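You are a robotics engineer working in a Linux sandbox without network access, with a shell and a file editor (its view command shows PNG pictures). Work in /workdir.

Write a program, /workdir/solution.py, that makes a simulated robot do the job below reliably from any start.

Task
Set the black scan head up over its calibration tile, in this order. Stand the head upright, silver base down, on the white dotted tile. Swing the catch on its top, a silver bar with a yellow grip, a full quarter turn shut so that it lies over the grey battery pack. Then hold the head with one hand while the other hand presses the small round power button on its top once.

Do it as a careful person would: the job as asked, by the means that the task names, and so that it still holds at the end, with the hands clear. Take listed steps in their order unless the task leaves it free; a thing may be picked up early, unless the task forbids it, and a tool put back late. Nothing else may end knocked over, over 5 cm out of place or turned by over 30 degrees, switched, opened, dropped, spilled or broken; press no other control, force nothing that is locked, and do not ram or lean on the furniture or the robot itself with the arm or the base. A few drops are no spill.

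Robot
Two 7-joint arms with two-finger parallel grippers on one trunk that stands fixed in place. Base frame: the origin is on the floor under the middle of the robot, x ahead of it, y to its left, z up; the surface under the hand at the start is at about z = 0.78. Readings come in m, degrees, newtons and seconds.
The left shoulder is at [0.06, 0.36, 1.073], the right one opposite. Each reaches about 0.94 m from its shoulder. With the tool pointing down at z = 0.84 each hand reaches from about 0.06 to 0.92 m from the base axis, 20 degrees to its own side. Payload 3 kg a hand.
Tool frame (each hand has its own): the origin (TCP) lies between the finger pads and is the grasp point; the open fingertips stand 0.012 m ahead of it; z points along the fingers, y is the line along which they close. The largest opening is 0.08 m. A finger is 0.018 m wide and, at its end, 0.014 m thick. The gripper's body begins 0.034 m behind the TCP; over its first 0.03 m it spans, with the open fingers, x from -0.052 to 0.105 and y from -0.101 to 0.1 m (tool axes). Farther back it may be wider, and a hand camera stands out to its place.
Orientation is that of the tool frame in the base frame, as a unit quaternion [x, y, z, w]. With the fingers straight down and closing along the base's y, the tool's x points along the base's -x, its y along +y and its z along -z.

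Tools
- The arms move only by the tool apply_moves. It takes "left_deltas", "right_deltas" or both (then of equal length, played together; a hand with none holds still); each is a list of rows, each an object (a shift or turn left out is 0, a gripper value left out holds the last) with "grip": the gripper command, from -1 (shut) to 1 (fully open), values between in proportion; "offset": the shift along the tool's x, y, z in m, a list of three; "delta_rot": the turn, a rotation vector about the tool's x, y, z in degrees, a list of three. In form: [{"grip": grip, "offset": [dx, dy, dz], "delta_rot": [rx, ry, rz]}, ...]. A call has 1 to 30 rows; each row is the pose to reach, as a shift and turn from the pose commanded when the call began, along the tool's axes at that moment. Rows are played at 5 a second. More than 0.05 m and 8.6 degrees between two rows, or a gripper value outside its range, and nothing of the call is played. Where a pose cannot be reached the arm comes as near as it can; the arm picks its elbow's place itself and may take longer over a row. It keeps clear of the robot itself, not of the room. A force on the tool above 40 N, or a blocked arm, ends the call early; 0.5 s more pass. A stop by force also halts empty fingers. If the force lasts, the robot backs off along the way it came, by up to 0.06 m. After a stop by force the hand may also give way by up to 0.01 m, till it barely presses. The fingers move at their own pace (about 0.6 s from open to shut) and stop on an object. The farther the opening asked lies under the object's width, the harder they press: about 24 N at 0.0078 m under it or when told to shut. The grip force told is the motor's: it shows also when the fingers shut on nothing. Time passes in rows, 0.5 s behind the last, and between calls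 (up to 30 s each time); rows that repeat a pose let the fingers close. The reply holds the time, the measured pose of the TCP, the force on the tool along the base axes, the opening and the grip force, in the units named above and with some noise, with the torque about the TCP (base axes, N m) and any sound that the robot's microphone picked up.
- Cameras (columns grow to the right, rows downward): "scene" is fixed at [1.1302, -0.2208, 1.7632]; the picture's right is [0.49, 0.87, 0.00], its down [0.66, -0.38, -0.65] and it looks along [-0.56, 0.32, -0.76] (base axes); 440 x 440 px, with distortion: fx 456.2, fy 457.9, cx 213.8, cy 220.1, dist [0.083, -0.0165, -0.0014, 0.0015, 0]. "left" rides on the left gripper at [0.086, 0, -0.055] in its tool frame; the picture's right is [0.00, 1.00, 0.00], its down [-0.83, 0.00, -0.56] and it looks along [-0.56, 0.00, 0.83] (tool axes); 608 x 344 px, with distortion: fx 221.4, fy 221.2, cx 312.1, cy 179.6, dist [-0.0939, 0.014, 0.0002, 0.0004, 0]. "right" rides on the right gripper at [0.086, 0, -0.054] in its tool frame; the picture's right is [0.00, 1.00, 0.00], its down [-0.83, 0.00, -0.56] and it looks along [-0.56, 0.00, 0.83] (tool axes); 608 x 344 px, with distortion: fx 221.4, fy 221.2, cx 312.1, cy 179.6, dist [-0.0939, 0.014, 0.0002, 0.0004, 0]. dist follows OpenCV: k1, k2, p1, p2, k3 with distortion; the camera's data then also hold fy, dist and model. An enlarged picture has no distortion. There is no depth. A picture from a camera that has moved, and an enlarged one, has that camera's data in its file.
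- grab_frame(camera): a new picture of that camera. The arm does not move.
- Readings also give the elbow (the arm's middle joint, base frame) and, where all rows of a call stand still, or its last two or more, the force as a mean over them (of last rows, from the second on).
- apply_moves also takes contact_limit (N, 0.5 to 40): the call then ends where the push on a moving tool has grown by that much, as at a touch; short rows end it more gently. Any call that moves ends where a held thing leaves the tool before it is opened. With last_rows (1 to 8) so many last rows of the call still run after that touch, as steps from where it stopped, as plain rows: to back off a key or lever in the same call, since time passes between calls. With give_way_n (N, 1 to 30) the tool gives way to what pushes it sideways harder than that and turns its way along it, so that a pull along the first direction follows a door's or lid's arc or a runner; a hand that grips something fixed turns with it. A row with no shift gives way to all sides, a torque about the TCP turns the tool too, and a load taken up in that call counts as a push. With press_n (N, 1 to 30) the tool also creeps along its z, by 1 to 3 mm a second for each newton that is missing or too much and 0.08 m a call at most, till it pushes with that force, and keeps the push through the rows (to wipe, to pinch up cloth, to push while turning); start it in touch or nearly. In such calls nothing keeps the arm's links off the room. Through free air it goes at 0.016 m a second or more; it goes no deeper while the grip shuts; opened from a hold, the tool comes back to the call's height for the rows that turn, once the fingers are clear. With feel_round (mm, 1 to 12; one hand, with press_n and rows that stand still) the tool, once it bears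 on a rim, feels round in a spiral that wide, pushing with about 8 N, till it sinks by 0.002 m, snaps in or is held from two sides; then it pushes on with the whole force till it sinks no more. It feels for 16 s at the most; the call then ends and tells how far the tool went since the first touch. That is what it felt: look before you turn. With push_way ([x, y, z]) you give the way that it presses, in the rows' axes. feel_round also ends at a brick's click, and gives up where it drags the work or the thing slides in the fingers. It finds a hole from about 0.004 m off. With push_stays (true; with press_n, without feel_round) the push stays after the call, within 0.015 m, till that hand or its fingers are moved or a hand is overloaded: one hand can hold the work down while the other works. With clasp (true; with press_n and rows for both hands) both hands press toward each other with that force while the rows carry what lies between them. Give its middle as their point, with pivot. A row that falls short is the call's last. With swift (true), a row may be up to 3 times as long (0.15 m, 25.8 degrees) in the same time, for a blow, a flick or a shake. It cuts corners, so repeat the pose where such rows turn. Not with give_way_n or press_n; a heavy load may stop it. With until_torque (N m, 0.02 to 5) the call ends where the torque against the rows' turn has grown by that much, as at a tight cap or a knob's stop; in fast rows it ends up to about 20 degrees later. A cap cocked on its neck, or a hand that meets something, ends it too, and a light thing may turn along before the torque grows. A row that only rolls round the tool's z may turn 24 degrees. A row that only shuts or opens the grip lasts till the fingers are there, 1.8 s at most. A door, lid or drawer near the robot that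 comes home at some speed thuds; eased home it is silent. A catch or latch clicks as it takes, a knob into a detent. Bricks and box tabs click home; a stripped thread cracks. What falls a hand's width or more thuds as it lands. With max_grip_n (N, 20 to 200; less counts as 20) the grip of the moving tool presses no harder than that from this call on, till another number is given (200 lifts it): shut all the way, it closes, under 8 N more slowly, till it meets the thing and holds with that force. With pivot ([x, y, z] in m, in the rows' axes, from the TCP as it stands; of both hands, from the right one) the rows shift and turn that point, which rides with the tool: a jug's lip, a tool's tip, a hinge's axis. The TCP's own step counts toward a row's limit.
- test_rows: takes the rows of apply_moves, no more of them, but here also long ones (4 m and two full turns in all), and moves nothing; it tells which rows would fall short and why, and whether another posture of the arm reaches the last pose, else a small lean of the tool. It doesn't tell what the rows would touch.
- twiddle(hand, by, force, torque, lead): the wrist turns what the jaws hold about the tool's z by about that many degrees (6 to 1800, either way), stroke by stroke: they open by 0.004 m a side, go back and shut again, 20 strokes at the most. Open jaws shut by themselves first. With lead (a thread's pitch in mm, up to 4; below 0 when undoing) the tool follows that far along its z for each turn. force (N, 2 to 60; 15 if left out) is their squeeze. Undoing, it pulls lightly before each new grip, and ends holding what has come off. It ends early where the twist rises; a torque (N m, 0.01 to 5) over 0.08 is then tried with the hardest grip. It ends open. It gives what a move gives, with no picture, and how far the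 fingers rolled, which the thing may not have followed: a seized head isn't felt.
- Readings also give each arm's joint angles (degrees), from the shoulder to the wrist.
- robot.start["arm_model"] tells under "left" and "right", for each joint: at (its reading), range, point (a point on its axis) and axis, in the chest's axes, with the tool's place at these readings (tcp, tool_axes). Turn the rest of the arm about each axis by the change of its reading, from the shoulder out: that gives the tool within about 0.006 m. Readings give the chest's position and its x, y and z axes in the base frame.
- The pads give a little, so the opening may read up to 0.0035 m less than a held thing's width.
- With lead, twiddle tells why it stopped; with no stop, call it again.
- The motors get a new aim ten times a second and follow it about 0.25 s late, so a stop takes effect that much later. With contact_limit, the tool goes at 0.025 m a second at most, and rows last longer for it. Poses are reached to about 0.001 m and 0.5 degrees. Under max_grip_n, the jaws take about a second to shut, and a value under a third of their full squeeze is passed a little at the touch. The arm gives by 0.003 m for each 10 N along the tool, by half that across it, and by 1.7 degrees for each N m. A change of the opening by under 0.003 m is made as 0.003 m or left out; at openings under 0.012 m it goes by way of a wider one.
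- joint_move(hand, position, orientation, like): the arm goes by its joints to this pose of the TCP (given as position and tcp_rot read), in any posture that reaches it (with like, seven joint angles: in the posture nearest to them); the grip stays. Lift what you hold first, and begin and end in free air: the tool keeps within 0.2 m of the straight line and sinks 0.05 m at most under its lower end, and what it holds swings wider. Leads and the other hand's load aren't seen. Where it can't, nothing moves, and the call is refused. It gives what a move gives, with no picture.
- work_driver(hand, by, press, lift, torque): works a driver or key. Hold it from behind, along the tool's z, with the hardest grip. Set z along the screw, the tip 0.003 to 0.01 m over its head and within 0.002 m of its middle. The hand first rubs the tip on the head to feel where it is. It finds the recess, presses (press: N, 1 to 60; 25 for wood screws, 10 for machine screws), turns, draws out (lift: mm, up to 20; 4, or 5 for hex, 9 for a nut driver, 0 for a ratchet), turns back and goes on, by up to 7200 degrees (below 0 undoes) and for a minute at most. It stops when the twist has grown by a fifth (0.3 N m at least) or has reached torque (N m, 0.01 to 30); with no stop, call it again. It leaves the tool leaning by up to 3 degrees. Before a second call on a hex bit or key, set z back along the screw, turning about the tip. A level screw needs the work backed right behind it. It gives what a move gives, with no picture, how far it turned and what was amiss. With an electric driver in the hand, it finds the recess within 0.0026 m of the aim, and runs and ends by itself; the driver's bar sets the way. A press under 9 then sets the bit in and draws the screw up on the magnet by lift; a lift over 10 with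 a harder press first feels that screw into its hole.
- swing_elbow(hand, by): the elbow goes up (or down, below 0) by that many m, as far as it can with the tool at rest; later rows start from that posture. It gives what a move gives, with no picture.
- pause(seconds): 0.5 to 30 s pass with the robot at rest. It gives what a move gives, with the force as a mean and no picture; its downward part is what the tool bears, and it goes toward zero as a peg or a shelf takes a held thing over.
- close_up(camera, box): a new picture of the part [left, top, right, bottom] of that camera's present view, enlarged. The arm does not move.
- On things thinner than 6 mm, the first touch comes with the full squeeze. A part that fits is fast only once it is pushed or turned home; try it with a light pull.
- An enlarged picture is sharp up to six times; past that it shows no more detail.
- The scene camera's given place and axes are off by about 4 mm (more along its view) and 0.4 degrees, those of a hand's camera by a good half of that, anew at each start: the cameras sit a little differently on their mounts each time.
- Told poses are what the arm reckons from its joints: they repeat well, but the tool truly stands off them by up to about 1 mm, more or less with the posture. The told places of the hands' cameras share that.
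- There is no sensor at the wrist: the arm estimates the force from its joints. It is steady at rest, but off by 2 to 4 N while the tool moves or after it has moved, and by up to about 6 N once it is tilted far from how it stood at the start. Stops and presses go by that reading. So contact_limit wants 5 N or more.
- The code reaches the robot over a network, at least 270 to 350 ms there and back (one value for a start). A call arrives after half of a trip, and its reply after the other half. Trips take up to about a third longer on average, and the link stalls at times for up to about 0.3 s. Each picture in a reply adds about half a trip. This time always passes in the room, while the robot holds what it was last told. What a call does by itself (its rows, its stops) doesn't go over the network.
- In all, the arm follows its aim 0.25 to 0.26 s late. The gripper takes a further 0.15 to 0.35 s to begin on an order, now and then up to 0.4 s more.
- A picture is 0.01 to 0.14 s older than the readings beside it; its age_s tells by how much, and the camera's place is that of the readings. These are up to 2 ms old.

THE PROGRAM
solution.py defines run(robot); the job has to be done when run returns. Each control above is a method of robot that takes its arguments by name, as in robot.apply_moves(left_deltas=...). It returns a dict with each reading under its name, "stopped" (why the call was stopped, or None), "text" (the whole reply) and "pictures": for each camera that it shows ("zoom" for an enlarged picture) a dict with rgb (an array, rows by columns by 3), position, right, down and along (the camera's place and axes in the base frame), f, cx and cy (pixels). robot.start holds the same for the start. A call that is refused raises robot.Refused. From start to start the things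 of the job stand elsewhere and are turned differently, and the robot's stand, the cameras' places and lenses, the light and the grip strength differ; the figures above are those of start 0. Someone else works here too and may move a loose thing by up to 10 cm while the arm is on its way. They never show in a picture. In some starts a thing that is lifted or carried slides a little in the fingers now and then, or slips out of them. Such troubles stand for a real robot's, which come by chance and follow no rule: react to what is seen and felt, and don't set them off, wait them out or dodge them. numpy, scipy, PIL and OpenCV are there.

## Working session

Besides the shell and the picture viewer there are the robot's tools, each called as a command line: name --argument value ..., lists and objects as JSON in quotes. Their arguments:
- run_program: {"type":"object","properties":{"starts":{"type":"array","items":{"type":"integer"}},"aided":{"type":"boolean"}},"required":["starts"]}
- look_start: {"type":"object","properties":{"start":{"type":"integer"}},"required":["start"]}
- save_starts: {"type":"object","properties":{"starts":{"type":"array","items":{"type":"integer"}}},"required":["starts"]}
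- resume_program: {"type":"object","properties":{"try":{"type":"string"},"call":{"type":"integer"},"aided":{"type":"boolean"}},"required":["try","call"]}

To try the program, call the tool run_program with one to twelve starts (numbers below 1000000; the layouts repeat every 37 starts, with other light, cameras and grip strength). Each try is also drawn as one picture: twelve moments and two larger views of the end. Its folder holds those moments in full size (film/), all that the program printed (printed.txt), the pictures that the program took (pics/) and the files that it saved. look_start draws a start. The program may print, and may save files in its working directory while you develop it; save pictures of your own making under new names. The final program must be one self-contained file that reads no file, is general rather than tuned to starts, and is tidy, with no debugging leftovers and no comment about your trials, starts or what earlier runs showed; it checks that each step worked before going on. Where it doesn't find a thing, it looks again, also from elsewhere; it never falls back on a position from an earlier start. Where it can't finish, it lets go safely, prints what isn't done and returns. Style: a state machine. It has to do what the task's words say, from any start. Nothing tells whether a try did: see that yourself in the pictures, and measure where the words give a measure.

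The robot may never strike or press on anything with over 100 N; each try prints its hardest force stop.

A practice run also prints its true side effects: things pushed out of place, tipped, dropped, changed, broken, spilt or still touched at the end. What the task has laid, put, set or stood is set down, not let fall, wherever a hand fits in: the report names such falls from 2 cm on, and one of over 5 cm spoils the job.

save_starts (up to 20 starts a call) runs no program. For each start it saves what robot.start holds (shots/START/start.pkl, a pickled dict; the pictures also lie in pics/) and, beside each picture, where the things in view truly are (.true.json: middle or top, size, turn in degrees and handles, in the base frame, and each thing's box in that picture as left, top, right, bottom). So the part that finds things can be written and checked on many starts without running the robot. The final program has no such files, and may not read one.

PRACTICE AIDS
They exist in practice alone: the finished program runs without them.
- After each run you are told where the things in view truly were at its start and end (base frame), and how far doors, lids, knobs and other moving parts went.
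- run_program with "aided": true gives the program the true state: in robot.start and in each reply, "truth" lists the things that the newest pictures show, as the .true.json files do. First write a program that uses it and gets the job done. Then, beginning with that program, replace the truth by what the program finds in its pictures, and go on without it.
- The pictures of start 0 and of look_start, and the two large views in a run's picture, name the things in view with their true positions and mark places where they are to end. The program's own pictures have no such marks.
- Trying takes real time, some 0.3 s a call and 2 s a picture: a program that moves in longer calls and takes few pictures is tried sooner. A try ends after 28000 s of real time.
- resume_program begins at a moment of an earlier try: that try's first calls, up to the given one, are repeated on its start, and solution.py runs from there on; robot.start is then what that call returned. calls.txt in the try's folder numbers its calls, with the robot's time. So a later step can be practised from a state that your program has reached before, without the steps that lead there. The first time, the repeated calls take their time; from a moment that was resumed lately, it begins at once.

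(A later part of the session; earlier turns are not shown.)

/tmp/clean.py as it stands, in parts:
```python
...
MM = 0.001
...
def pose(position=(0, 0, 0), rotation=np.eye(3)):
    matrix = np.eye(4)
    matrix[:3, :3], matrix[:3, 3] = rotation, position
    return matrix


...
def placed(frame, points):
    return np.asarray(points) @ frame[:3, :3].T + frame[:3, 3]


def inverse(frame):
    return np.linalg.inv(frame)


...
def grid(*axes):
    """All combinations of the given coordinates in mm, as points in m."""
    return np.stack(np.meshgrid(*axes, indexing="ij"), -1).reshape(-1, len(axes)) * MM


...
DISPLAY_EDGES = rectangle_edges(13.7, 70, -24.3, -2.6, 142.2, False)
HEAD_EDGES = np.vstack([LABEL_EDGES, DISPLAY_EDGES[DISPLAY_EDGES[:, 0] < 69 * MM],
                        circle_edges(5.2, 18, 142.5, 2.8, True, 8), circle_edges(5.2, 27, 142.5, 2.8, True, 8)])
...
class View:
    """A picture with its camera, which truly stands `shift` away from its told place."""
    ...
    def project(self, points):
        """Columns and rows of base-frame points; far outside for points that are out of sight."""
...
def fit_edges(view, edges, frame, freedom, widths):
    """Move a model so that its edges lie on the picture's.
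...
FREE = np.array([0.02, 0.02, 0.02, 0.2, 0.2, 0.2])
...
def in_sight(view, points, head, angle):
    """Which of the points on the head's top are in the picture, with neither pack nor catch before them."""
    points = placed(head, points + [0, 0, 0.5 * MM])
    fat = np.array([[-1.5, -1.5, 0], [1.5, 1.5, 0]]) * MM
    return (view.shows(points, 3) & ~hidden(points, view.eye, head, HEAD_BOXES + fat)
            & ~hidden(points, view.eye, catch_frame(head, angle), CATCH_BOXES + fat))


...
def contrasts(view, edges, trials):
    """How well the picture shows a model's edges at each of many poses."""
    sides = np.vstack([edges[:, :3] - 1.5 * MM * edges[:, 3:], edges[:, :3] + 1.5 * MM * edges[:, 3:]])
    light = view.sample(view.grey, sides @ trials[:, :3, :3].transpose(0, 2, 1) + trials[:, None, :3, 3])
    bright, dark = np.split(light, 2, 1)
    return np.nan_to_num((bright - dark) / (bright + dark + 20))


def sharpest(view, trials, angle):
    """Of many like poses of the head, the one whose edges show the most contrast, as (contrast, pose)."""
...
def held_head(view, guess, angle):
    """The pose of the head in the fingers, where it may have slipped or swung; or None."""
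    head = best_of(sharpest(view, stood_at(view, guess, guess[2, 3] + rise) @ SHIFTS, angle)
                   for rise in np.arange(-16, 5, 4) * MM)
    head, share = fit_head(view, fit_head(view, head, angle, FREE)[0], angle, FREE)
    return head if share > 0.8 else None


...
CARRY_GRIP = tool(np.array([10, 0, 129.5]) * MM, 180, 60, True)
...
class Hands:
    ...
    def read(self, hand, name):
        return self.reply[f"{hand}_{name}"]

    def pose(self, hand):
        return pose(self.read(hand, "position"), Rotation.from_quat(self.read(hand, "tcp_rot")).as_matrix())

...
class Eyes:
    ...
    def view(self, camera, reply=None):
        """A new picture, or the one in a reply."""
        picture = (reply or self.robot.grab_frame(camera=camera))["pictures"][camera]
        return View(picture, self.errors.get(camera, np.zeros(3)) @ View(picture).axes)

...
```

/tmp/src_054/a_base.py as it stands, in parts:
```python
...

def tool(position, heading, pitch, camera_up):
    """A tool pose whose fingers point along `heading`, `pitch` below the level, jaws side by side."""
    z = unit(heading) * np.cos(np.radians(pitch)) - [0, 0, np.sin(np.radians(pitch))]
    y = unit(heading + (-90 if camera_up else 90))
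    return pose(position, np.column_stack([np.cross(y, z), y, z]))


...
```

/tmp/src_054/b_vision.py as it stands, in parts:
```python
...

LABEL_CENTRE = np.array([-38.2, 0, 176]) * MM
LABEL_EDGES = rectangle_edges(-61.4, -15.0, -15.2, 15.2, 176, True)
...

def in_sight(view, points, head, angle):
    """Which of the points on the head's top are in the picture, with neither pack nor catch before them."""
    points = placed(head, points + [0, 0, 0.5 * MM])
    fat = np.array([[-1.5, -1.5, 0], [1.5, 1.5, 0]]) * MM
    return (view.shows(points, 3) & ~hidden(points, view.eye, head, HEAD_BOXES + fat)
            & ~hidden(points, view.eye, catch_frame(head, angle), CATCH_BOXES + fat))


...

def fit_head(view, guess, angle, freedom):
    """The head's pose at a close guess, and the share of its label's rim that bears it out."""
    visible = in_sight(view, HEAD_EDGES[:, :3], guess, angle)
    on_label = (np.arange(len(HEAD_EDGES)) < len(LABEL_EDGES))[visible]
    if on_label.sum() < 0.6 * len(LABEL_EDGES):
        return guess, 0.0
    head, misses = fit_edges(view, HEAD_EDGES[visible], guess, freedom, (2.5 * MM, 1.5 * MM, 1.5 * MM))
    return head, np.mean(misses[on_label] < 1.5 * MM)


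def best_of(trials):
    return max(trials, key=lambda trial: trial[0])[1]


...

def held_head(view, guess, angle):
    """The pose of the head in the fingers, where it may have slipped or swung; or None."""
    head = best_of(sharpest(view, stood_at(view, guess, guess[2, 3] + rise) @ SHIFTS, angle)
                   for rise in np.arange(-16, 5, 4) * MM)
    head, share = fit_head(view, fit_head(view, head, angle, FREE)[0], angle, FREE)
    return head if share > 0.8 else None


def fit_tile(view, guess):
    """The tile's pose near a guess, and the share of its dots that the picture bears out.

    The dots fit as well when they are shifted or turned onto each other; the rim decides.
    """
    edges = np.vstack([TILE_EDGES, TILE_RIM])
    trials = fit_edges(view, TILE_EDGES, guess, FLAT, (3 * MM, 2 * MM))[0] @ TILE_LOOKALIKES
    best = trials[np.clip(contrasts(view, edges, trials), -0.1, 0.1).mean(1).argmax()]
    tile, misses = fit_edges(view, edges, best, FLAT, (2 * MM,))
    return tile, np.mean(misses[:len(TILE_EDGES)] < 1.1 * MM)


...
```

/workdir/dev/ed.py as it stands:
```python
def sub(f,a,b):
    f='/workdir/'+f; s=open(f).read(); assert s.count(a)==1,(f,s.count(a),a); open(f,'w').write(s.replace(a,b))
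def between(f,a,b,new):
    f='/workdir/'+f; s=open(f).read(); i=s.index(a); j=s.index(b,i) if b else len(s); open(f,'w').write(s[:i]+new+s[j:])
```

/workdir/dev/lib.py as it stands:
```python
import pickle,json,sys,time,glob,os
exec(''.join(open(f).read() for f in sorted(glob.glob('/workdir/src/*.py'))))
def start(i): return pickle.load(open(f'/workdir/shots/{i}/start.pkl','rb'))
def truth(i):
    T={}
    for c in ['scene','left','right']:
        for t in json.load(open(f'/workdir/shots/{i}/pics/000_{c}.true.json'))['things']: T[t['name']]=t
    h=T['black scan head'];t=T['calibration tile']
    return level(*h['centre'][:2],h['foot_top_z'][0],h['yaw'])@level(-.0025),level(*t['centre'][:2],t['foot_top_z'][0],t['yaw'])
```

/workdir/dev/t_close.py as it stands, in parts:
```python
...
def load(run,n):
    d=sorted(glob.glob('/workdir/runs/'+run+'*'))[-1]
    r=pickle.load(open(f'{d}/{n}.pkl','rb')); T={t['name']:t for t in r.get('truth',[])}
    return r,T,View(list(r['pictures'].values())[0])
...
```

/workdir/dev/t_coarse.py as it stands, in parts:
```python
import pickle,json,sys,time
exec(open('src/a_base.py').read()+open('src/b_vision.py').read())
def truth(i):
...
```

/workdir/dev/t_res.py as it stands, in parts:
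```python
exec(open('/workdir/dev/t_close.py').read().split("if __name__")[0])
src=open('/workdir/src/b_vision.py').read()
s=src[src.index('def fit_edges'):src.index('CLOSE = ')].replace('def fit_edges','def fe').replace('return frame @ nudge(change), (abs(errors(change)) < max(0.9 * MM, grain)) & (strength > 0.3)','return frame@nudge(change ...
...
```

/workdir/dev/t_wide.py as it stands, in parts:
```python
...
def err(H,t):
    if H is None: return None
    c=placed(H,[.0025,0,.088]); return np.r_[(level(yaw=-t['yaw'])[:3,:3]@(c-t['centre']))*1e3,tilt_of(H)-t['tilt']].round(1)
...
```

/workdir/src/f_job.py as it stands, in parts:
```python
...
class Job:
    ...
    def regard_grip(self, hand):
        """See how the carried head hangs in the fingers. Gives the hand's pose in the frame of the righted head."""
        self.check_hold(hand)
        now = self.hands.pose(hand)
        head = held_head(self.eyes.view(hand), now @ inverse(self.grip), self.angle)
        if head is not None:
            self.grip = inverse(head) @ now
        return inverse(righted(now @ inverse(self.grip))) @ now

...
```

```bash
cd /workdir; cat > dev/t_wide2.py <<'E'
import sys
src=open('/workdir/dev/t_wide.py').read().split("if __name__")[0]; exec(src)
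C=pickle.load(open('/tmp/held.pkl','rb'))
MID=np.array([20,0,150])*MM
SLIPS=np.array([pose(MID+[x,0,z],Rotation.from_rotvec([0,lean/MM,0],degrees=True).as_matrix())@pose(-MID)
   for x,z,lean in grid(np.arange(-60,11,2),np.arange(-30,7,2),np.arange(-24,25,4))])
def con(view,H,angle):
    return sharpest(view,H[None],angle)[0]
def fit2(view,guess,angle,widths):
    visible=in_sight(view,HEAD_EDGES[:,:3],guess,angle)
    if visible.sum()<40: return guess,0
    head,misses=fit_edges(view,HEAD_EDGES[visible],guess,FREE,widths)
    return head,np.mean(misses<1*MM)
def wide(view,guess,angle):
    edges=HEAD_EDGES[in_sight(view,HEAD_EDGES[:,:3],guess,angle)][::2]
    trials=guess@SLIPS
    head=trials[contrasts(view,edges,trials).mean(1).argmax()]
    head=fit2(view,head,angle,(2.5*MM,1.5*MM,1.5*MM))[0]
    return fit2(view,head,angle,(2.5*MM,1.5*MM,1.5*MM))
for n,p,sh,hand,t in C:
    v=View(p,sh); g=hand@inverse(CARRY_GRIP); t0=time.time()
    a=held_head(v,g,90); t1=time.time(); b,s=wide(v,g,90); t2=time.time()
    print(n,'tilt',t['tilt'],'old',err(a,t),a is not None and '%.2f'%con(v,a,90),'new',err(b,t),'%.2f %.2f'%(s,con(v,b,90)),((inverse(b)@hand)[:3,3]*1e3).round(),'%.1f %.1f'%(t1-t0,t2-t1))
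E
python3 dev/t_wide2.py
```

```text
053_start227 15 tilt 1 old [ 0.3 -0.7  2.1 -0.2] 0.36 new [ 0.3 -0.7  2.1 -0.2] 0.95 0.36 [  9.  -0. 128.] 0.2 0.1
053_start227 17 tilt 2 old [ 0.9 -0.2  2.  -0.4] 0.36 new [ 0.9 -0.2  2.1 -0.4] 0.97 0.36 [  9.  -0. 128.] 0.1 0.1
053_start227 21 tilt 1 old [ 1.4 -0.5  2.1 -0.2] 0.37 new [ 1.4 -0.5  2.1 -0.2] 0.97 0.37 [  9.  -0. 128.] 0.1 0.1
053_start227 92 tilt 1 old [ 0.8 -0.7  0.9 -0.7] 0.36 new [ 0.8 -0.7  0.9 -0.7] 0.97 0.36 [  9.  -0. 129.] 0.1 0.1
053_start227 99 tilt 2 old [ 0.9 -0.8  1.8 -0.5] 0.37 new [ 0.9 -0.8  1.8 -0.5] 0.97 0.37 [  9.  -0. 130.] 0.1 0.0
053_start227 101 tilt 2 old [ 0.4 -0.3  1.6 -0.8] 0.38 new [ 0.3 -0.3  1.6 -0.9] 0.97 0.38 [  9.  -0. 130.] 0.1 0.1
053_start227 105 tilt 1 old [ 1.  -0.8  1.5 -0.8] 0.38 new [ 0.9 -0.8  1.5 -1. ] 0.99 0.38 [  9.  -0. 130.] 0.1 0.1
053_start251 34 tilt 3 old [ 1.8  0.2  0.1 -0.4] 0.39 new [ 1.8  0.2  0.1 -0.5] 0.97 0.39 [ 10.  -0. 131.] 0.1 0.1
053_start251 43 tilt 6 old [-0.9  0.4 -1.4 -1.1] 0.38 new [-0.9  0.4 -1.3 -1.1] 0.98 0.38 [ 10.  -0. 132.] 0.1 0.0
053_start251 46 tilt 6 old [ 0.2  0.6 -0.6 -0.8] 0.39 new [ 0.2  0.6 -0.6 -0.9] 0.98 0.39 [ 10.   0. 132.] 0.1 0.0
053_start251 50 tilt 6 old [-0.3  1.4 -0.9 -1. ] 0.39 new [-0.3  1.4 -0.9 -1. ] 0.98 0.39 [ 10.  -0. 132.] 0.1 0.0
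053_start34 31 tilt 1 old [0.6 0.8 1.2 0.4] 0.36 new [0.6 0.7 1.2 0.4] 0.95 0.36 [ 10.  -0. 128.] 0.1 0.1
053_start34 36 tilt 1 old [1.3 0.7 1.1 0.5] 0.37 new [1.3 0.7 1.2 0.5] 0.97 0.37 [ 10.  -0. 128.] 0.1 0.0
053_start34 38 tilt 1 old [0.2 0.2 1.1 0.5] 0.37 new [0.2 0.2 1.1 0.5] 0.97 0.37 [ 10.  -0. 128.] 0.1 0.1
053_start34 42 tilt 1 old [0.6 0.5 1.  0.2] 0.36 new [0.6 0.5 1.  0.2] 0.97 0.36 [ 10.  -0. 128.] 0.1 0.0
055_start1 15 tilt 0 old [0.1 0.8 1.9 0.2] 0.41 new [0.1 0.8 1.9 0.1] 1.00 0.41 [  9.   0. 127.] 0.1 0.1
055_start1 18 tilt 0 old [1.1 2.  1.6 0.3] 0.41 new [1.1 2.  1.6 0.3] 1.00 0.41 [  9.   0. 127.] 0.1 0.1
055_start1 27 tilt 0 old [1.3 1.6 2.2 0.6] 0.40 new [1.1 1.6 2.1 0.6] 1.00 0.40 [  4.   0. 141.] 0.1 0.0
055_start1 55 tilt 0 old [1.  1.8 2.3 0.7] 0.33 new [1.  1.9 2.3 0.7] 0.81 0.33 [ 10.  -0. 128.] 0.1 0.1
055_start1 57 tilt 0 old [1.1 1.1 1.6 0.6] 0.33 new [1.2 1.1 1.6 0.6] 0.81 0.33 [ 10.   0. 128.] 0.1 0.1
055_start1 61 tilt 0 old [1.8 1.6 1.7 0. ] 0.33 new [1.8 1.6 1.7 0. ] 0.81 0.33 [ 10.   0. 128.] 0.1 0.0
055_start10 15 tilt 3 old [-0.   0.4  1.  -0.3] 0.35 new [-0.   0.4  1.  -0.3] 0.97 0.35 [  9.  -0. 130.] 0.1 0.1
055_start10 22 tilt 3 old [ 0.3  0.3  0.6 -0.4] 0.36 new [ 0.3  0.3  0.6 -0.3] 0.99 0.36 [  9.  -0. 130.] 0.1 0.1
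055_start10 31 tilt 0 old [-0.5 -0.3  0.6  0.8] 0.36 new [-0.7 -0.5  0.5  0.8] 0.96 0.36 [ 22.   0. 145.] 0.1 0.1
055_start11 15 tilt 1 old [ 1.2  1.   1.4 -0.1] 0.37 new [ 1.2  1.   1.4 -0.1] 0.97 0.37 [ 11.  -0. 129.] 0.1 0.1
055_start11 20 tilt 2 old [ 1.   0.9  1.7 -0.3] 0.38 new [ 1.   0.9  1.7 -0.2] 0.97 0.38 [ 11.  -0. 129.] 0.1 0.1
055_start11 29 tilt 2 old [ 1.8  0.3  1.2 -0.1] 0.37 new [2.1 0.7 1.4 0. ] 1.00 0.37 [  1.  -0. 147.] 0.1 0.0
055_start11 70 tilt 12 old [1.9 0.6 1.2 0.3] 0.38 new [1.9 0.6 1.2 0.2] 0.95 0.38 [  9.   0. 129.] 0.1 0.1
055_start11 78 tilt 12 old [2.  0.8 0.9 0.2] 0.38 new [2.  0.8 0.9 0.2] 0.96 0.38 [  9.   0. 129.] 0.1 0.1
055_start11 80 tilt 12 old [2.2 0.5 0.6 0.2] 0.38 new [2.2 0.5 0.6 0.2] 0.95 0.38 [  9.   0. 129.] 0.1 0.1
055_start11 84 tilt 11 old [2.  0.2 1.2 0.5] 0.39 new [2.  0.2 1.2 0.5] 0.96 0.39 [  9.  -0. 129.] 0.1 0.1
055_start19 15 tilt 1 old [ 0.6  0.5  1.5 -0.4] 0.39 new [ 0.6  0.5  1.5 -0.5] 0.97 0.39 [  9.  -0. 129.] 0.1 0.1
055_start19 20 tilt 1 old [ 1.4  0.7  1.1 -0. ] 0.38 new [1.4 0.8 1.1 0. ] 0.97 0.38 [  9.  -0. 129.] 0.1 0.1
055_start19 29 tilt 11 old None False new [12.6  1.6 -3.5 13.2] 0.73 0.35 [ 54.  -1. 139.] 0.1 0.1
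055_start19 128 tilt 12 old [ 1.1 -0.2  0.6 -0.4] 0.35 new [ 1.  -0.2  0.6 -0.4] 0.97 0.35 [ 10.  -0. 129.] 0.1 0.1
055_start19 137 tilt 12 old [ 1.  -0.7  1.3 -0.4] 0.35 new [ 1.  -0.7  1.3 -0.4] 0.97 0.35 [ 10.  -0. 129.] 0.1 0.1
055_start19 139 tilt 12 old [ 1.2 -0.7  0.8 -0.3] 0.35 new [ 1.3 -0.6  0.8 -0.3] 0.97 0.35 [ 10.  -0. 129.] 0.1 0.1
055_start19 143 tilt 11 old [ 1.1 -0.3  0.9  0.4] 0.35 new [ 1.1 -0.3  1.   0.4] 0.97 0.35 [ 10.  -0. 129.] 0.1 0.1
055_start35 16 tilt 1 old [1.5 0.2 0.5 0.3] 0.36 new [1.4 0.2 0.5 0.2] 0.97 0.36 [ 10.  -0. 129.] 0.1 0.1
055_start35 19 tilt 1 old [ 1.8 -0.1  0.5  0.4] 0.36 new [ 1.7 -0.1  0.5  0.2] 0.96 0.36 [ 10.  -0. 129.] 0.1 0.1
055_start35 28 tilt 0 old [1.7 1.6 1.2 1.4] 0.37 new [1.4 1.9 1.1 1.6] 1.00 0.37 [  9.  -0. 143.] 0.1 0.0
055_start35 56 tilt 1 old [1.6 0.9 0.8 0.6] 0.37 new [1.6 1.  0.8 0.6] 0.99 0.37 [ 10.  -0. 129.] 0.1 0.1
055_start35 58 tilt 1 old [1.4 1.2 1.3 0.4] 0.36 new [1.4 1.2 1.2 0.4] 0.97 0.36 [ 10.  -0. 129.] 0.1 0.0
055_start35 62 tilt 1 old [ 1.7  1.1  1.1 -0.1] 0.36 new [ 1.6  1.1  1.1 -0. ] 0.99 0.36 [ 10.  -0. 129.] 0.1 0.1
055_start7 15 tilt 0 old [ 0.9 -0.8  1.1  0.6] 0.38 new [ 0.9 -0.8  1.1  0.7] 0.95 0.38 [  9.  -0. 128.] 0.1 0.1
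055_start7 18 tilt 2 old [ 1.3 -0.4  0.5  0. ] 0.39 new [ 1.3 -0.4  0.5  0. ] 0.97 0.39 [  9.  -0. 129.] 0.1 0.1
055_start7 27 tilt 0 old [2.2 0.3 1.5 0.7] 0.37 new [2.1 0.1 1.4 0.6] 1.00 0.37 [  4.  -0. 144.] 0.1 0.0
055_start7 55 tilt 0 old [ 1.8 -0.3  1.4  0.7] 0.38 new [ 1.8 -0.3  1.5  0.7] 1.00 0.38 [  9.  -0. 128.] 0.1 0.0
055_start7 57 tilt 1 old [ 1.7  0.3  0.7 -0.4] 0.37 new [ 1.7  0.3  0.7 -0.4] 0.99 0.37 [  9.  -0. 128.] 0.1 0.0
055_start7 61 tilt 0 old [2.4 0.3 1.9 0.4] 0.37 new [2.4 0.3 1.9 0.4] 1.00 0.37 [  9.  -0. 128.] 0.1 0.0
055_start8 15 tilt 2 old [ 0.9  0.2  1.2 -0.5] 0.39 new [ 0.9  0.3  1.2 -0.5] 0.97 0.39 [  9.  -0. 129.] 0.1 0.0
055_start8 23 tilt 3 old [ 0.7  0.7  1.5 -0.4] 0.38 new [ 0.7  0.7  1.5 -0.4] 0.97 0.38 [  9.  -0. 129.] 0.1 0.0
055_start8 32 tilt 1 old [5.1 2.  1.1 0.4] 0.23 new [ 0.5 -0.7  0.8 -0.2] 1.00 0.37 [ 25.  -0. 143.] 0.1 0.1
055_start8 311 tilt 17 old [ 1.2 -0.3  1.7 -0.5] 0.33 new [ 1.2 -0.3  1.7 -0.5] 0.97 0.33 [  9.  -0. 129.] 0.1 0.1
055_start8 320 tilt 16 old [1.3 0.2 1.3 0.4] 0.33 new [1.3 0.2 1.4 0.4] 0.97 0.33 [  9.   0. 129.] 0.1 0.0
055_start8 322 tilt 17 old [ 0.3 -0.   1.6 -0.3] 0.33 new [ 0.4 -0.   1.6 -0.3] 0.97 0.33 [  9.  -0. 129.] 0.1 0.0
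055_start8 326 tilt 16 old [ 0.5 -1.   1.8  0.1] 0.33 new [ 0.5 -1.   1.9  0.1] 0.99 0.33 [  9.   0. 129.] 0.1 0.1
055_start9 16 tilt 1 old [ 1.2  0.2  0.8 -1. ] 0.36 new [ 1.2  0.2  0.9 -1. ] 0.95 0.36 [  9.  -0. 129.] 0.1 0.0
055_start9 21 tilt 0 old [0.8 0.  1.2 0.3] 0.35 new [0.8 0.  1.2 0.3] 0.97 0.35 [  9.  -0. 129.] 0.1 0.0
055_start9 30 tilt 13 old None False new [21.6  0.7  6.3  0.1] 0.59 0.26 [ 34.  -1. 138.] 0.1 0.0
055_start9 157 tilt 12 old [1.  0.3 0.5 0.3] 0.34 new [1.  0.3 0.5 0.3] 0.95 0.34 [  9.  -0. 130.] 0.1 0.1
055_start9 165 tilt 12 old [ 0.8 -0.3  1.2  0.3] 0.34 new [ 0.8 -0.3  1.2  0.3] 0.96 0.34 [  9.  -0. 130.] 0.1 0.1
055_start9 167 tilt 12 old [ 0.8 -0.3  1.5  0.1] 0.34 new [ 0.8 -0.3  1.6  0.1] 0.95 0.34 [  9.  -0. 130.] 0.1 0.0
055_start9 171 tilt 12 old [ 0.9 -0.1  1.4 -0.1] 0.35 new [ 0.9 -0.   1.4 -0.1] 0.96 0.35 [  9.  -0. 130.] 0.1 0.1
056_start1 15 tilt 0 old [-0.3  0.6  2.5  0.9] 0.41 new [-0.3  0.7  2.5  0.9] 1.00 0.41 [  8.   0. 127.] 0.1 0.0
056_start1 18 tilt 1 old [ 0.6  1.   2.5 -0.4] 0.41 new [ 0.6  1.1  2.5 -0.4] 1.00 0.41 [  8.   0. 127.] 0.1 0.0
056_start1 25 tilt 0 old [1.3 1.5 2.5 0.5] 0.40 new [1.1 1.5 2.4 0.5] 1.00 0.40 [  3.   0. 142.] 0.1 0.0
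056_start1 29 tilt 0 old [1.4 2.  2.5 0.7] 0.39 new [1.3 1.8 2.4 0.6] 1.00 0.39 [  3.   0. 142.] 0.1 0.0
056_start10 15 tilt 2 old [0.  0.3 0.3 0.2] 0.35 new [0.  0.3 0.3 0.2] 0.97 0.35 [  9.  -0. 129.] 0.1 0.1
056_start10 22 tilt 2 old [ 0.4 -0.2  0.9  0.1] 0.35 new [ 0.4 -0.3  0.9  0.1] 0.97 0.35 [  9.  -0. 129.] 0.1 0.0
056_start10 29 tilt 0 old [-0.3  0.   0.6  0.4] 0.36 new [-0.8 -0.1  0.3  0.4] 1.00 0.36 [ 18.   0. 146.] 0.1 0.0
056_start10 33 tilt 2 old [-0.4 -0.7 -0.1 -0.5] 0.36 new [-0.9 -0.5 -0.4 -0.9] 0.97 0.36 [ 19.   0. 147.] 0.1 0.0
056_start11 15 tilt 1 old [ 1.3  1.3  1.3 -0. ] 0.36 new [1.4 1.3 1.3 0. ] 0.97 0.36 [ 12.  -0. 127.] 0.1 0.1
056_start11 20 tilt 1 old [1.3 0.1 0.9 0.4] 0.38 new [1.4 0.2 0.9 0.4] 0.97 0.38 [ 12.  -0. 128.] 0.1 0.1
056_start11 27 tilt 3 old [ 1.1  1.2  1.4 -0.8] 0.37 new [ 1.3  1.3  1.5 -0.6] 1.00 0.37 [  1.  -0. 145.] 0.1 0.1
056_start11 31 tilt 3 old [ 1.7  1.   0.6 -0.7] 0.38 new [ 1.7  1.   0.6 -0.7] 1.00 0.38 [  1.  -0. 145.] 0.2 0.1
056_start19 15 tilt 1 old [ 1.7  0.3  1.4 -0.5] 0.39 new [ 1.7  0.3  1.4 -0.5] 0.97 0.39 [ 10.  -0. 129.] 0.1 0.1
056_start19 20 tilt 1 old [ 0.8  0.4  1.5 -1. ] 0.39 new [ 0.8  0.4  1.5 -1. ] 0.97 0.39 [ 10.  -0. 129.] 0.2 0.1
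056_start19 27 tilt 11 old None False new [14.   4.7 11.5 -4.4] 0.55 0.19 [ 34.  -1. 138.] 0.2 0.1
056_start19 31 tilt 0 old None False new [5.9 0.7 1.2 0.7] 0.86 0.37 [ 48.  -1. 143.] 0.2 0.1
056_start19 59 tilt 1 old [ 1.7 -0.1  1.3  0.1] 0.36 new [ 1.7 -0.1  1.3  0.1] 0.97 0.36 [  8.  -0. 129.] 0.2 0.1
056_start19 61 tilt 1 old [ 0.7  0.3  1.1 -0.2] 0.35 new [ 0.8  0.3  1.1 -0.2] 0.97 0.35 [  8.  -0. 129.] 0.2 0.1
056_start19 65 tilt 0 old [0.7 0.1 0.3 0. ] 0.35 new [0.6 0.  0.3 0. ] 0.96 0.35 [  9.  -0. 129.] 0.1 0.1
056_start35 16 tilt 0 old [2.7 0.8 0.9 0.3] 0.36 new [2.7 0.8 0.9 0.3] 0.96 0.36 [ 10.  -0. 129.] 0.1 0.1
056_start35 19 tilt 1 old [ 2.2  0.3  0.4 -0.3] 0.36 new [ 2.2  0.3  0.4 -0.4] 0.96 0.36 [ 10.  -0. 129.] 0.1 0.1
056_start35 26 tilt 0 old [2.5 1.3 1.2 1.1] 0.36 new [2.7 1.4 1.3 1.2] 1.00 0.36 [  8.  -0. 142.] 0.1 0.1
056_start35 30 tilt 0 old [1.9 2.  1.4 0.9] 0.36 new [1.9 2.  1.4 0.9] 1.00 0.36 [  8.  -0. 142.] 0.1 0.0
056_start7 15 tilt 0 old [ 1.4 -0.1  1.2  0.9] 0.39 new [ 1.4 -0.1  1.2  0.9] 0.95 0.39 [ 11.  -0. 128.] 0.1 0.1
056_start7 18 tilt 1 old [ 1.4 -0.   1.  -0.2] 0.38 new [ 1.4 -0.   1.  -0.2] 0.92 0.38 [ 11.  -0. 128.] 0.1 0.1
056_start7 25 tilt 0 old [2.2 0.1 1.6 0. ] 0.38 new [2.3 0.2 1.6 0. ] 1.00 0.38 [  4.  -0. 142.] 0.1 0.1
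056_start7 29 tilt 0 old [1.9 0.7 1.7 0. ] 0.38 new [1.9 0.7 1.7 0. ] 1.00 0.38 [  4.  -0. 142.] 0.1 0.1
056_start8 15 tilt 3 old [0.2 0.3 1.4 0.2] 0.40 new [0.2 0.3 1.4 0.2] 0.97 0.40 [ 10.  -0. 130.] 0.1 0.1
056_start8 24 tilt 4 old [0.9 0.8 1.2 0.2] 0.39 new [0.9 0.8 1.2 0.2] 1.00 0.39 [ 10.  -0. 130.] 0.1 0.1
056_start8 31 tilt 18 old [ 42.7   8.8  16.  -13. ] 0.19 new [19.5  2.1  7.8  0.5] 0.57 0.28 [ 45.  -1. 135.] 0.1 0.1
056_start8 35 tilt 7 old [63.7  6.1  6.5 -2.1] 0.22 new [21.5  0.4  3.2 -0.2] 0.57 0.26 [ 44.  -1. 136.] 0.1 0.1
056_start9 16 tilt 1 old [ 1.3  0.4  1.1 -0.8] 0.36 new [ 1.3  0.3  1.  -1. ] 0.97 0.36 [ 10.  -0. 129.] 0.1 0.1
056_start9 21 tilt 1 old [ 1.1  0.6  1.3 -0.3] 0.36 new [ 1.   0.6  1.3 -0.3] 0.97 0.36 [ 10.  -0. 129.] 0.1 0.1
056_start9 28 tilt 13 old None False new [26.9 -4.8 -1.1  5.6] 0.49 0.19 [ 37.   0. 144.] 0.1 0.1
056_start9 32 tilt 1 old [54.6  6.3  1.9  0.9] 0.13 new [ 53.4  -3.6 -18.9   6.6] 0.43 0.15 [ 12.  -2. 160.] 0.1 0.1
056_start9 60 tilt 0 old [1.1 0.3 0.6 0.8] 0.37 new [1.1 0.3 0.5 0.8] 0.97 0.37 [  9.  -0. 128.] 0.1 0.1
056_start9 62 tilt 1 old [ 1.2 -0.1  0.2 -0.7] 0.37 new [ 1.2 -0.1  0.2 -0.7] 0.97 0.37 [  9.  -0. 128.] 0.1 0.1
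056_start9 66 tilt 0 old [ 0.8 -0.2  0.5  0.7] 0.36 new [ 0.7 -0.2  0.5  0.6] 0.97 0.36 [  9.  -0. 128.] 0.1 0.1
```

```bash
cd /workdir; cat > dev/t_wide3.py <<'E'
import sys
src=open('/workdir/dev/t_wide.py').read().split("if __name__")[0]; exec(src)
from PIL import Image,ImageDraw
C=pickle.load(open('/tmp/held.pkl','rb'))
MID=np.array([20,0,145])*MM
SLIPS=np.array([pose(MID+[x,0,z],Rotation.from_rotvec([0,lean/MM,yaw/MM],degrees=True).as_matrix())@pose(-MID)
   for x,z,lean,yaw in grid(np.arange(-66,11,2),np.arange(-30,7,2),np.arange(-24,25,4),[-4,0,4])])
E2=np.vstack([HEAD_EDGES,DISPLAY_EDGES[DISPLAY_EDGES[:,0]>=69*MM]]) if sys.argv[1]=='1' else HEAD_EDGES
def con(view,H,angle):
    return sharpest(view,H[None],angle)[0]
def fit2(view,guess,angle,widths):
    visible=in_sight(view,E2[:,:3],guess,angle)
    if visible.sum()<40: return guess,0
    head,misses=fit_edges(view,E2[visible],guess,FREE,widths)
    return head,np.mean(misses<1*MM)
def wide(view,guess,angle):
    trials=guess@SLIPS
    head=trials[contrasts(view,E2[::2],trials).mean(1).argmax()]; h0=head
    head=fit2(view,head,angle,(2.5*MM,1.5*MM,1.5*MM))[0]
    return (*fit2(view,head,angle,(2.5*MM,1.5*MM,1.5*MM)),h0)
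ims=[]
for n,p,sh,hand,t in C:
    v=View(p,sh); g=hand@inverse(CARRY_GRIP); t0=time.time()
    b,s,h0=wide(v,g,90); t2=time.time(); e=err(b,t)
    if abs(e).max()>3 or s<.9 or ((inverse(b)@hand)[0,3])>.03:
        print(n,'tilt',t['tilt'],err(h0,t),'new',e,'%.2f %.2f'%(s,con(v,b,90)),((inverse(b)@hand)[:3,3]*1e3).round(),'%.1f'%(t2-t0))
        if '_start1 ' not in n:
            im=Image.fromarray(p['rgb']); d=ImageDraw.Draw(im)
            for H,c in((h0,'lime'),(b,'red')):
                for u in v.project(placed(H,E2[:,:3])): d.ellipse([u[0]-1,u[1]-1,u[0]+1,u[1]+1],fill=c)
            ims.append(np.array(im)[:,130:450])
ims=(ims+[ims[0]*0]*8)[:8]
Image.fromarray(np.vstack([np.hstack(ims[:4]),np.hstack(ims[4:])])).save('/workdir/dev/v.png')
E
python3 dev/t_wide3.py 1
```

```text
055_start1 27 tilt 0 [-3.1  1.2  4.8  4.1] new [-5.9  1.1  4.7  7.2] 0.88 0.30 [  5.   3. 139.] 0.3
055_start1 55 tilt 0 [-2.9  1.1 -0.2  3.6] new [1.  1.9 2.3 0.7] 0.81 0.33 [ 10.  -0. 128.] 0.3
055_start1 57 tilt 0 [ 1.1  0.6 -0.1  0.8] new [1.2 1.1 1.6 0.6] 0.81 0.33 [ 10.   0. 128.] 0.3
055_start1 61 tilt 0 [1.6 1.1 0.  0.2] new [1.8 1.6 1.7 0. ] 0.81 0.33 [ 10.   0. 128.] 0.3
055_start19 29 tilt 11 [12.1 -0.2 -5.8 13. ] new [11.7  0.3 -5.2 12.2] 0.74 0.34 [ 55.  -1. 141.] 0.3
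055_start9 30 tilt 13 [ 5.1 -2.  -3.4  6.2] new [-0.8 -0.1  0.4 -1. ] 1.00 0.56 [ 56.  -0. 140.] 0.3
056_start1 25 tilt 0 [-3.6  1.3  6.   4.1] new [-5.6  1.9  5.5  7.6] 0.81 0.25 [  4.   3. 139.] 0.3
056_start1 29 tilt 0 [-3.5  1.7  5.9  4.2] new [-6.4  1.   4.9  7.6] 0.85 0.29 [  5.   3. 140.] 0.6
056_start19 27 tilt 11 [ 9.9 -0.2 -1.9  9.1] new [4.1 0.5 2.4 3.4] 0.95 0.53 [ 53.  -1. 139.] 0.3
056_start19 31 tilt 0 [1.6 0.4 2.5 0.7] new [2.8 0.8 1.6 1.5] 0.90 0.48 [ 52.  -1. 141.] 0.5
056_start8 31 tilt 18 [ 1.8  0.  -0.2  2.3] new [ 0.2  0.8  0.4 -0.4] 1.00 0.54 [ 65.  -0. 137.] 0.3
056_start8 35 tilt 7 [-1.7 -0.3  0.9 -2.3] new [ 0.   0.4  0.1 -0.7] 1.00 0.60 [ 65.  -0. 137.] 0.3
056_start9 28 tilt 13 [  2.7  -4.   -2.7 -13. ] new [  5.3  -1.8  -5.2 -10.1] 0.63 0.23 [ 42.   0. 154.] 0.5
056_start9 32 tilt 1 [ 3.6 -0.9 -1.   3.5] new [ 2.4 -0.4  1.6  1.6] 0.91 0.50 [ 57.  -1. 138.] 0.3
```

View /workdir/dev/v.png

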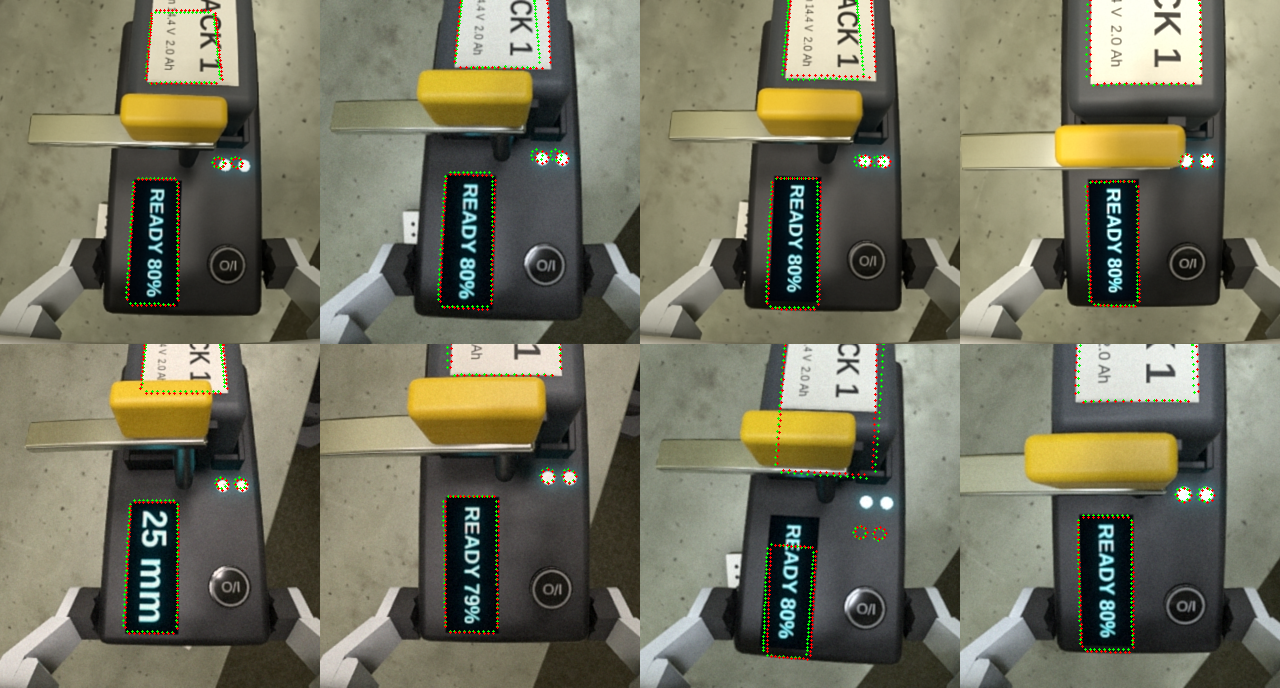

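```bash
cd /workdir; cat > dev/t_wide4.py <<'E'
import sys
src=open('/workdir/dev/t_wide.py').read().split("if __name__")[0]; exec(src)
C=pickle.load(open('/tmp/held.pkl','rb'))
def turned(point, turn): return pose(point, Rotation.from_rotvec(turn, degrees=True).as_matrix()) @ pose(-point)
TOP=np.array([10,0,140])*MM
SLIPS=np.array([pose((x,0,z))@turned(TOP,[0,lean/MM,0])
   for x,z,lean in grid(np.arange(-66,13,2),np.arange(-36,9,2),np.arange(-24,25,4))])
TW=[turned(TOP,[r,0,y]) for r in (0,-4,4) for y in (0,-4,4)]
E2=np.vstack([HEAD_EDGES,DISPLAY_EDGES[DISPLAY_EDGES[:,0]>=69*MM]]) if sys.argv[1]=='1' else HEAD_EDGES
def wide(view,guess,angle):
    fits=[]
    for tw in TW:
        trials=guess@tw@SLIPS
        head=trials[contrasts(view,E2[::2],trials).mean(1).argmax()]
        for _ in range(2):
            head,misses=fit_edges(view,E2[in_sight(view,E2[:,:3],head,angle)],head,FREE,(2.5*MM,1.5*MM,1.5*MM))
        fits.append((np.mean(misses<MM),head))
        if fits[-1][0]>0.94: break
    return (*max(fits,key=lambda f:f[0]),[round(f[0],2) for f in fits])
for n,p,sh,hand,t in C:
    v=View(p,sh); g=hand@inverse(CARRY_GRIP); t0=time.time()
    s,b,all_=wide(v,g,90); t2=time.time(); e=err(b,t)
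    if abs(e).max()>3 or len(all_)>1 or ((inverse(b)@hand)[0,3])>.03:
        print(n,'tilt',t['tilt'],'new',e,'%.2f'%(s),((inverse(b)@hand)[:3,3]*1e3).round(),'%.1f'%(t2-t0),list(map(float,all_)))
E
python3 dev/t_wide4.py 1; echo;  python3 dev/t_wide4.py 0
```

```text
055_start1 27 tilt 0 new [1.2 1.6 2.2 0.5] 1.00 [  4.   0. 141.] 0.3 [0.88, 1.0]
055_start1 55 tilt 0 new [-1.4 -2.1  8.3  1.1] 0.92 [ 13.   4. 122.] 1.1 [0.81, 0.74, 0.92, 0.64, 0.68, 0.81, 0.85, 0.81, 0.49]
055_start1 57 tilt 0 new [-2.4 -1.6  7.2  0.6] 0.92 [ 13.   3. 122.] 1.1 [0.81, 0.72, 0.92, 0.67, 0.69, 0.81, 0.76, 0.81, 0.5]
055_start1 61 tilt 0 new [-1.7 -1.2  7.3  0. ] 0.90 [ 13.   3. 122.] 1.1 [0.81, 0.72, 0.9, 0.61, 0.51, 0.81, 0.76, 0.81, 0.61]
055_start19 29 tilt 11 new [ 3.4 -0.9  3.   3. ] 0.97 [ 51.  -1. 139.] 0.2 [0.76, 0.97]
055_start9 30 tilt 13 new [-0.8 -0.1  0.4 -1. ] 1.00 [ 56.  -0. 140.] 0.2 [1.0]
056_start19 27 tilt 11 new [4.1 0.5 2.4 3.3] 0.95 [ 53.  -1. 139.] 0.1 [0.95]
056_start19 31 tilt 0 new [2.8 0.8 1.7 1.5] 0.98 [ 52.  -1. 141.] 0.5 [0.9, 0.59, 0.66, 0.98]
056_start7 18 tilt 1 new [ 1.3 -0.   1.  -0.3] 0.95 [ 11.  -0. 128.] 1.1 [0.92, 0.73, 0.56, 0.94, 0.62, 0.77, 0.72, 0.95]
056_start8 31 tilt 18 new [ 0.1  0.8  0.4 -0.4] 1.00 [ 65.  -0. 137.] 0.1 [1.0]
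056_start8 35 tilt 7 new [ 0.1  0.4  0.1 -0.6] 1.00 [ 65.  -0. 137.] 0.1 [1.0]
056_start9 28 tilt 13 new [-0.3 -0.1  0.4 -0.4] 1.00 [ 57.  -0. 140.] 0.3 [0.59, 1.0]
056_start9 32 tilt 1 new [-3.7  0.3  5.3  1.9] 0.98 [ 58.  -0. 140.] 0.3 [0.91, 0.98]

055_start1 27 tilt 0 new [1.2 1.6 2.2 0.5] 1.00 [  4.   0. 141.] 0.3 [0.88, 1.0]
055_start1 55 tilt 0 new [-1.4 -2.1  8.3  1.1] 0.92 [ 13.   4. 122.] 1.3 [0.81, 0.74, 0.92, 0.64, 0.68, 0.81, 0.85, 0.81, 0.49]
055_start1 57 tilt 0 new [-2.4 -1.6  7.2  0.6] 0.92 [ 13.   3. 122.] 1.3 [0.81, 0.72, 0.92, 0.67, 0.69, 0.81, 0.76, 0.81, 0.5]
055_start1 61 tilt 0 new [-1.7 -1.2  7.3  0. ] 0.90 [ 13.   3. 122.] 1.1 [0.81, 0.72, 0.9, 0.61, 0.51, 0.81, 0.76, 0.81, 0.61]
055_start19 29 tilt 11 new [0.5 0.1 0.6 0.3] 1.00 [ 52.  -1. 143.] 0.3 [0.73, 1.0]
055_start9 30 tilt 13 new [-0.5 -0.1  0.5 -0.8] 1.00 [ 56.  -0. 140.] 0.1 [1.0]
056_start19 27 tilt 11 new [1.  0.8 0.3 0.7] 0.98 [ 54.  -1. 143.] 0.1 [0.98]
056_start19 31 tilt 0 new [1.  0.5 1.1 0.6] 1.00 [ 53.  -1. 143.] 0.1 [1.0]
056_start7 18 tilt 1 new [ 1.3 -0.   1.  -0.3] 0.95 [ 11.  -0. 128.] 1.0 [0.92, 0.73, 0.56, 0.94, 0.62, 0.77, 0.73, 0.95]
056_start8 31 tilt 18 new [0.7 0.8 0.8 0.1] 1.00 [ 64.  -0. 136.] 0.1 [1.0]
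056_start8 35 tilt 7 new [ 1.7 -0.1 -0.3  1.1] 0.98 [ 65.  -0. 136.] 0.1 [0.98]
056_start9 28 tilt 13 new [ 0.  -0.1  0.6 -0.1] 1.00 [ 57.  -0. 140.] 0.3 [0.77, 1.0]
056_start9 32 tilt 1 new [-0.2 -0.3  0.9 -0. ] 1.00 [ 58.  -0. 140.] 0.1 [1.0]
```

```bash
cd /workdir; python3 - <<'E'
exec(open('dev/ed.py').read())
sub('src/a_base.py','''def tool(position''','''def turned(point, turn):
    """A turn about a point, given as a rotation vector."""
    return pose(point, Rotation.from_rotvec(turn, degrees=True).as_matrix()) @ pose(-point)


def tool(position''')
between('src/b_vision.py','LEANS = ','\n\ndef in_sight','''LEANS = np.array([turned(LABEL_CENTRE, [x, y, 0]) for x in np.arange(-21, 22, 3) for y in np.arange(-21, 22, 3)])
TWISTS = [turned(TOP_CENTRE, [x, 0, z]) for x in (0, -4, 4) for z in (0, -4, 4)]
SWINGS = np.array([turned(TOP_CENTRE, [0, y, 0]) for y in range(-24, 25, 4)])
SLIPS = np.vstack([pose(shift) @ SWINGS for shift in grid(np.arange(-66, 13, 2), 0, np.arange(-36, 9, 2))])
''')
sub('src/b_vision.py','''LABEL_CENTRE = np''','''TOP_CENTRE = np.array([10, 0, 140]) * MM
LABEL_CENTRE = np''')
between('src/b_vision.py','def held_head','def fit_tile','''def held_head(view, guess, angle):
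    """The pose of the head in the fingers, between which it may have slipped, swung or twisted; or None."""
    fits = []
    for twist in TWISTS:
        trials = guess @ twist @ SLIPS
        head = trials[contrasts(view, HEAD_EDGES[::2], trials).mean(1).argmax()]
        head, share = fit_head(view, fit_head(view, head, angle, FREE, 0.2)[0], angle, FREE, 0.2)
        if share > 0.8:
            fits.append(sharpest(view, head[None], angle))
    return best_of(fits) if fits else None


''')
sub('src/b_vision.py','def fit_head(view, guess, angle, freedom):','def fit_head(view, guess, angle, freedom, least_seen=0.6):')
sub('src/b_vision.py','on_label.sum() < 0.6 * len','on_label.sum() < least_seen * len')
E
cat > dev/t_wide5.py <<'E'
import sys
src=open('/workdir/dev/t_wide.py').read().split("if __name__")[0]; exec(src)
C=pickle.load(open('/tmp/held.pkl','rb')); E=[]
for n,p,sh,hand,t in C:
    v=View(p,sh); g=hand@inverse(CARRY_GRIP); t0=time.time()
    b=held_head(v,g,90); t2=time.time(); e=err(b,t)
    if b is None: print(n,None); continue
    E.append(e)
    if abs(e).max()>2.6 or ((inverse(b)@hand)[0,3])>.03:
        print(n,'tilt',t['tilt'],'new',e,((inverse(b)@hand)[:3,3]*1e3).round(),'%.1f'%(t2-t0),'%.2f'%sharpest(v,b[None],90)[0])
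print(np.mean(E,0),np.std(E,0))
E
python3 dev/t_wide5.py
```

```text
055_start1 55 tilt 0 new [-14.5  11.7  -0.3  12. ] [ 17.  -7. 135.] 1.2 0.34
055_start19 29 tilt 11 new [-0.9  0.   1.1 -0.9] [ 53.  -1. 143.] 1.1 0.53
055_start9 30 tilt 13 new [-0.5 -0.1  0.5 -0.8] [ 56.  -0. 139.] 1.2 0.56
056_start19 27 tilt 11 new [0.8 0.8 0.3 0.6] [ 54.  -1. 143.] 1.1 0.54
056_start19 31 tilt 0 new [1.  0.5 1.1 0.6] [ 53.  -1. 143.] 1.1 0.48
056_start35 16 tilt 0 new [2.7 0.8 0.9 0.2] [ 10.  -0. 129.] 1.0 0.36
056_start8 31 tilt 18 new [0.7 0.8 0.8 0.1] [ 64.  -0. 136.] 1.1 0.54
056_start8 35 tilt 7 new [-15.6   4.   20.9   6.5] [ 65.   0. 139.] 1.0 0.00
056_start9 28 tilt 13 new [-0.  -0.1  0.6 -0.1] [ 57.  -0. 140.] 1.1 0.55
056_start9 32 tilt 1 new [-0.2 -0.3  0.9 -0. ] [ 58.  -0. 140.] 1.1 0.53
[0.61862745 0.45588235 1.24117647 0.14803922] [2.36273066 1.41099141 2.07366082 1.46954244]
```

```bash
cd /workdir; python3 - <<'E'
exec(open('dev/ed.py').read())
sub('src/b_vision.py','def fit_head(view, guess, angle, freedom, least_seen=0.6):','def fit_head(view, guess, angle, freedom):')
sub('src/b_vision.py','on_label.sum() < least_seen * len','on_label.sum() < 0.6 * len')
between('src/b_vision.py','def held_head','def fit_tile','''def held_head(view, guess, angle):
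    """The pose of the head in the fingers, between which it may have slipped, swung or twisted; or None."""
    fits = []
    for twist in TWISTS:
        trials = guess @ twist @ SLIPS
        head = trials[contrasts(view, HEAD_EDGES[::2], trials).mean(1).argmax()]
        edges = HEAD_EDGES[in_sight(view, HEAD_EDGES[:, :3], head, angle)]
        if len(edges) < 40:
            continue
        head, misses = fit_edges(view, edges, head, FREE, (2.5 * MM, 1.5 * MM, 1.5 * MM) * 2)
        if np.mean(misses < MM) > 0.94:
            return head
        if np.mean(misses < MM) > 0.7:
            fits.append((contrasts(view, HEAD_EDGES, head[None]).mean(), head))
    return best_of(fits) if fits else None


''')
E
python3 dev/t_wide5.py
```

```text
055_start19 29 tilt 11 new [1.  0.4 1.1 1. ] [ 53.  -1. 142.] 0.2 0.53
055_start9 30 tilt 13 new [-0.4 -0.2  0.6 -0.7] [ 56.  -0. 139.] 0.1 0.56
056_start19 27 tilt 11 new [1.6 0.9 0.6 1.4] [ 54.  -1. 142.] 1.1 0.54
056_start19 31 tilt 0 new [0.7 0.2 1.  0.6] [ 53.  -1. 143.] 0.1 0.48
056_start35 16 tilt 0 new [ 5.9 -0.6  6.1  1.7] [  7.   0. 123.] 0.5 0.31
056_start35 19 tilt 1 new [ 5.2 -0.4  5.5  0.5] [  7.  -0. 123.] 0.5 0.31
056_start8 31 tilt 18 new [0.9 0.8 0.9 0.3] [ 64.  -0. 136.] 0.2 0.54
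056_start8 35 tilt 7 new [ 1.9 -0.2 -0.4  1.3] [ 65.  -0. 136.] 0.1 0.60
056_start9 28 tilt 13 new [ 0.6 -0.   0.7  0.4] [ 57.  -0. 139.] 0.9 0.55
056_start9 32 tilt 1 new [-0.1 -0.4  0.9  0.1] [ 58.  -0. 140.] 0.1 0.53
[0.92254902 0.26960784 1.10392157 0.00980392] [0.90930989 0.71767451 0.91286251 0.65641776]
```

```bash
cd /workdir; python3 - <<'E'
exec(open('dev/ed.py').read())
between('src/b_vision.py','def held_head','def fit_tile','''def held_head(view, guess, angle):
    """The pose of the head in the fingers, between which it may have slipped, swung or twisted; or None."""
    fits = []
    for twist in TWISTS:
        trials = guess @ twist @ SLIPS
        head = trials[contrasts(view, HEAD_EDGES[::2], trials).mean(1).argmax()]
        edges = HEAD_EDGES[in_sight(view, HEAD_EDGES[:, :3], head, angle)]
        if len(edges) < 40:
            continue
        for _ in range(2):
            head, misses = fit_edges(view, edges, head, FREE, (2.5 * MM, 1.5 * MM, 1.5 * MM))
        share = np.mean(misses < MM)
        if share > 0.7:
            fits.append((contrasts(view, HEAD_EDGES, head[None]).mean(), head))
        if share > 0.92:
            break
    return best_of(fits) if fits else None


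''')
sub('src/f_job.py','held_head(self.eyes.view(hand), now @ inverse(self.grip), self.angle)','held_head(self.eyes.view(hand), now @ inverse(CARRY_GRIP), self.angle)')
E
python3 dev/t_wide5.py; ls runs | tail -150 | cut -d_ -f1 | sort | uniq -c | tr '\n' ' '; du -sh runs; df -h /workdir | tail -1
```

```text
055_start19 29 tilt 11 new [0.6 0.2 0.9 0.6] [ 53.  -1. 142.] 0.2 0.53
055_start9 30 tilt 13 new [-0.5 -0.1  0.5 -0.8] [ 56.  -0. 140.] 0.1 0.56
056_start19 27 tilt 11 new [1.  0.8 0.3 0.7] [ 54.  -1. 143.] 0.1 0.54
056_start19 31 tilt 0 new [1.  0.2 1.  0.6] [ 53.  -1. 143.] 0.1 0.48
056_start35 16 tilt 0 new [2.7 0.8 0.9 0.3] [ 10.  -0. 129.] 0.1 0.36
056_start8 31 tilt 18 new [0.7 0.8 0.8 0.1] [ 64.  -0. 136.] 0.1 0.54
056_start8 35 tilt 7 new [ 1.8 -0.2 -0.4  1.3] [ 65.  -0. 136.] 0.1 0.60
056_start9 28 tilt 13 new [ 0.  -0.1  0.6 -0.1] [ 57.  -0. 140.] 0.2 0.55
056_start9 32 tilt 1 new [-0.2 -0.4  0.9 -0. ] [ 58.  -0. 140.] 0.1 0.53
[1.03333333 0.3245098  1.10490196 0.04215686] [0.67813662 0.65236166 0.64661675 0.5219564 ]
      1 020       8 021      12 022      10 023       1 024       6 025       1 026       4 027      12 028       1 029       6 030       3 031      12 032       3 034       1 035       8 036       1 037       1 038       1 039       1 040       1 041       1 042       1 043       1 044       1 045       1 046       1 047       1 048       1 049       1 050      10 051       1 052       8 053      12 054       8 055       8 056 5.9G	runs
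/dev/vda        252G  7.5G   74G  10% /
```

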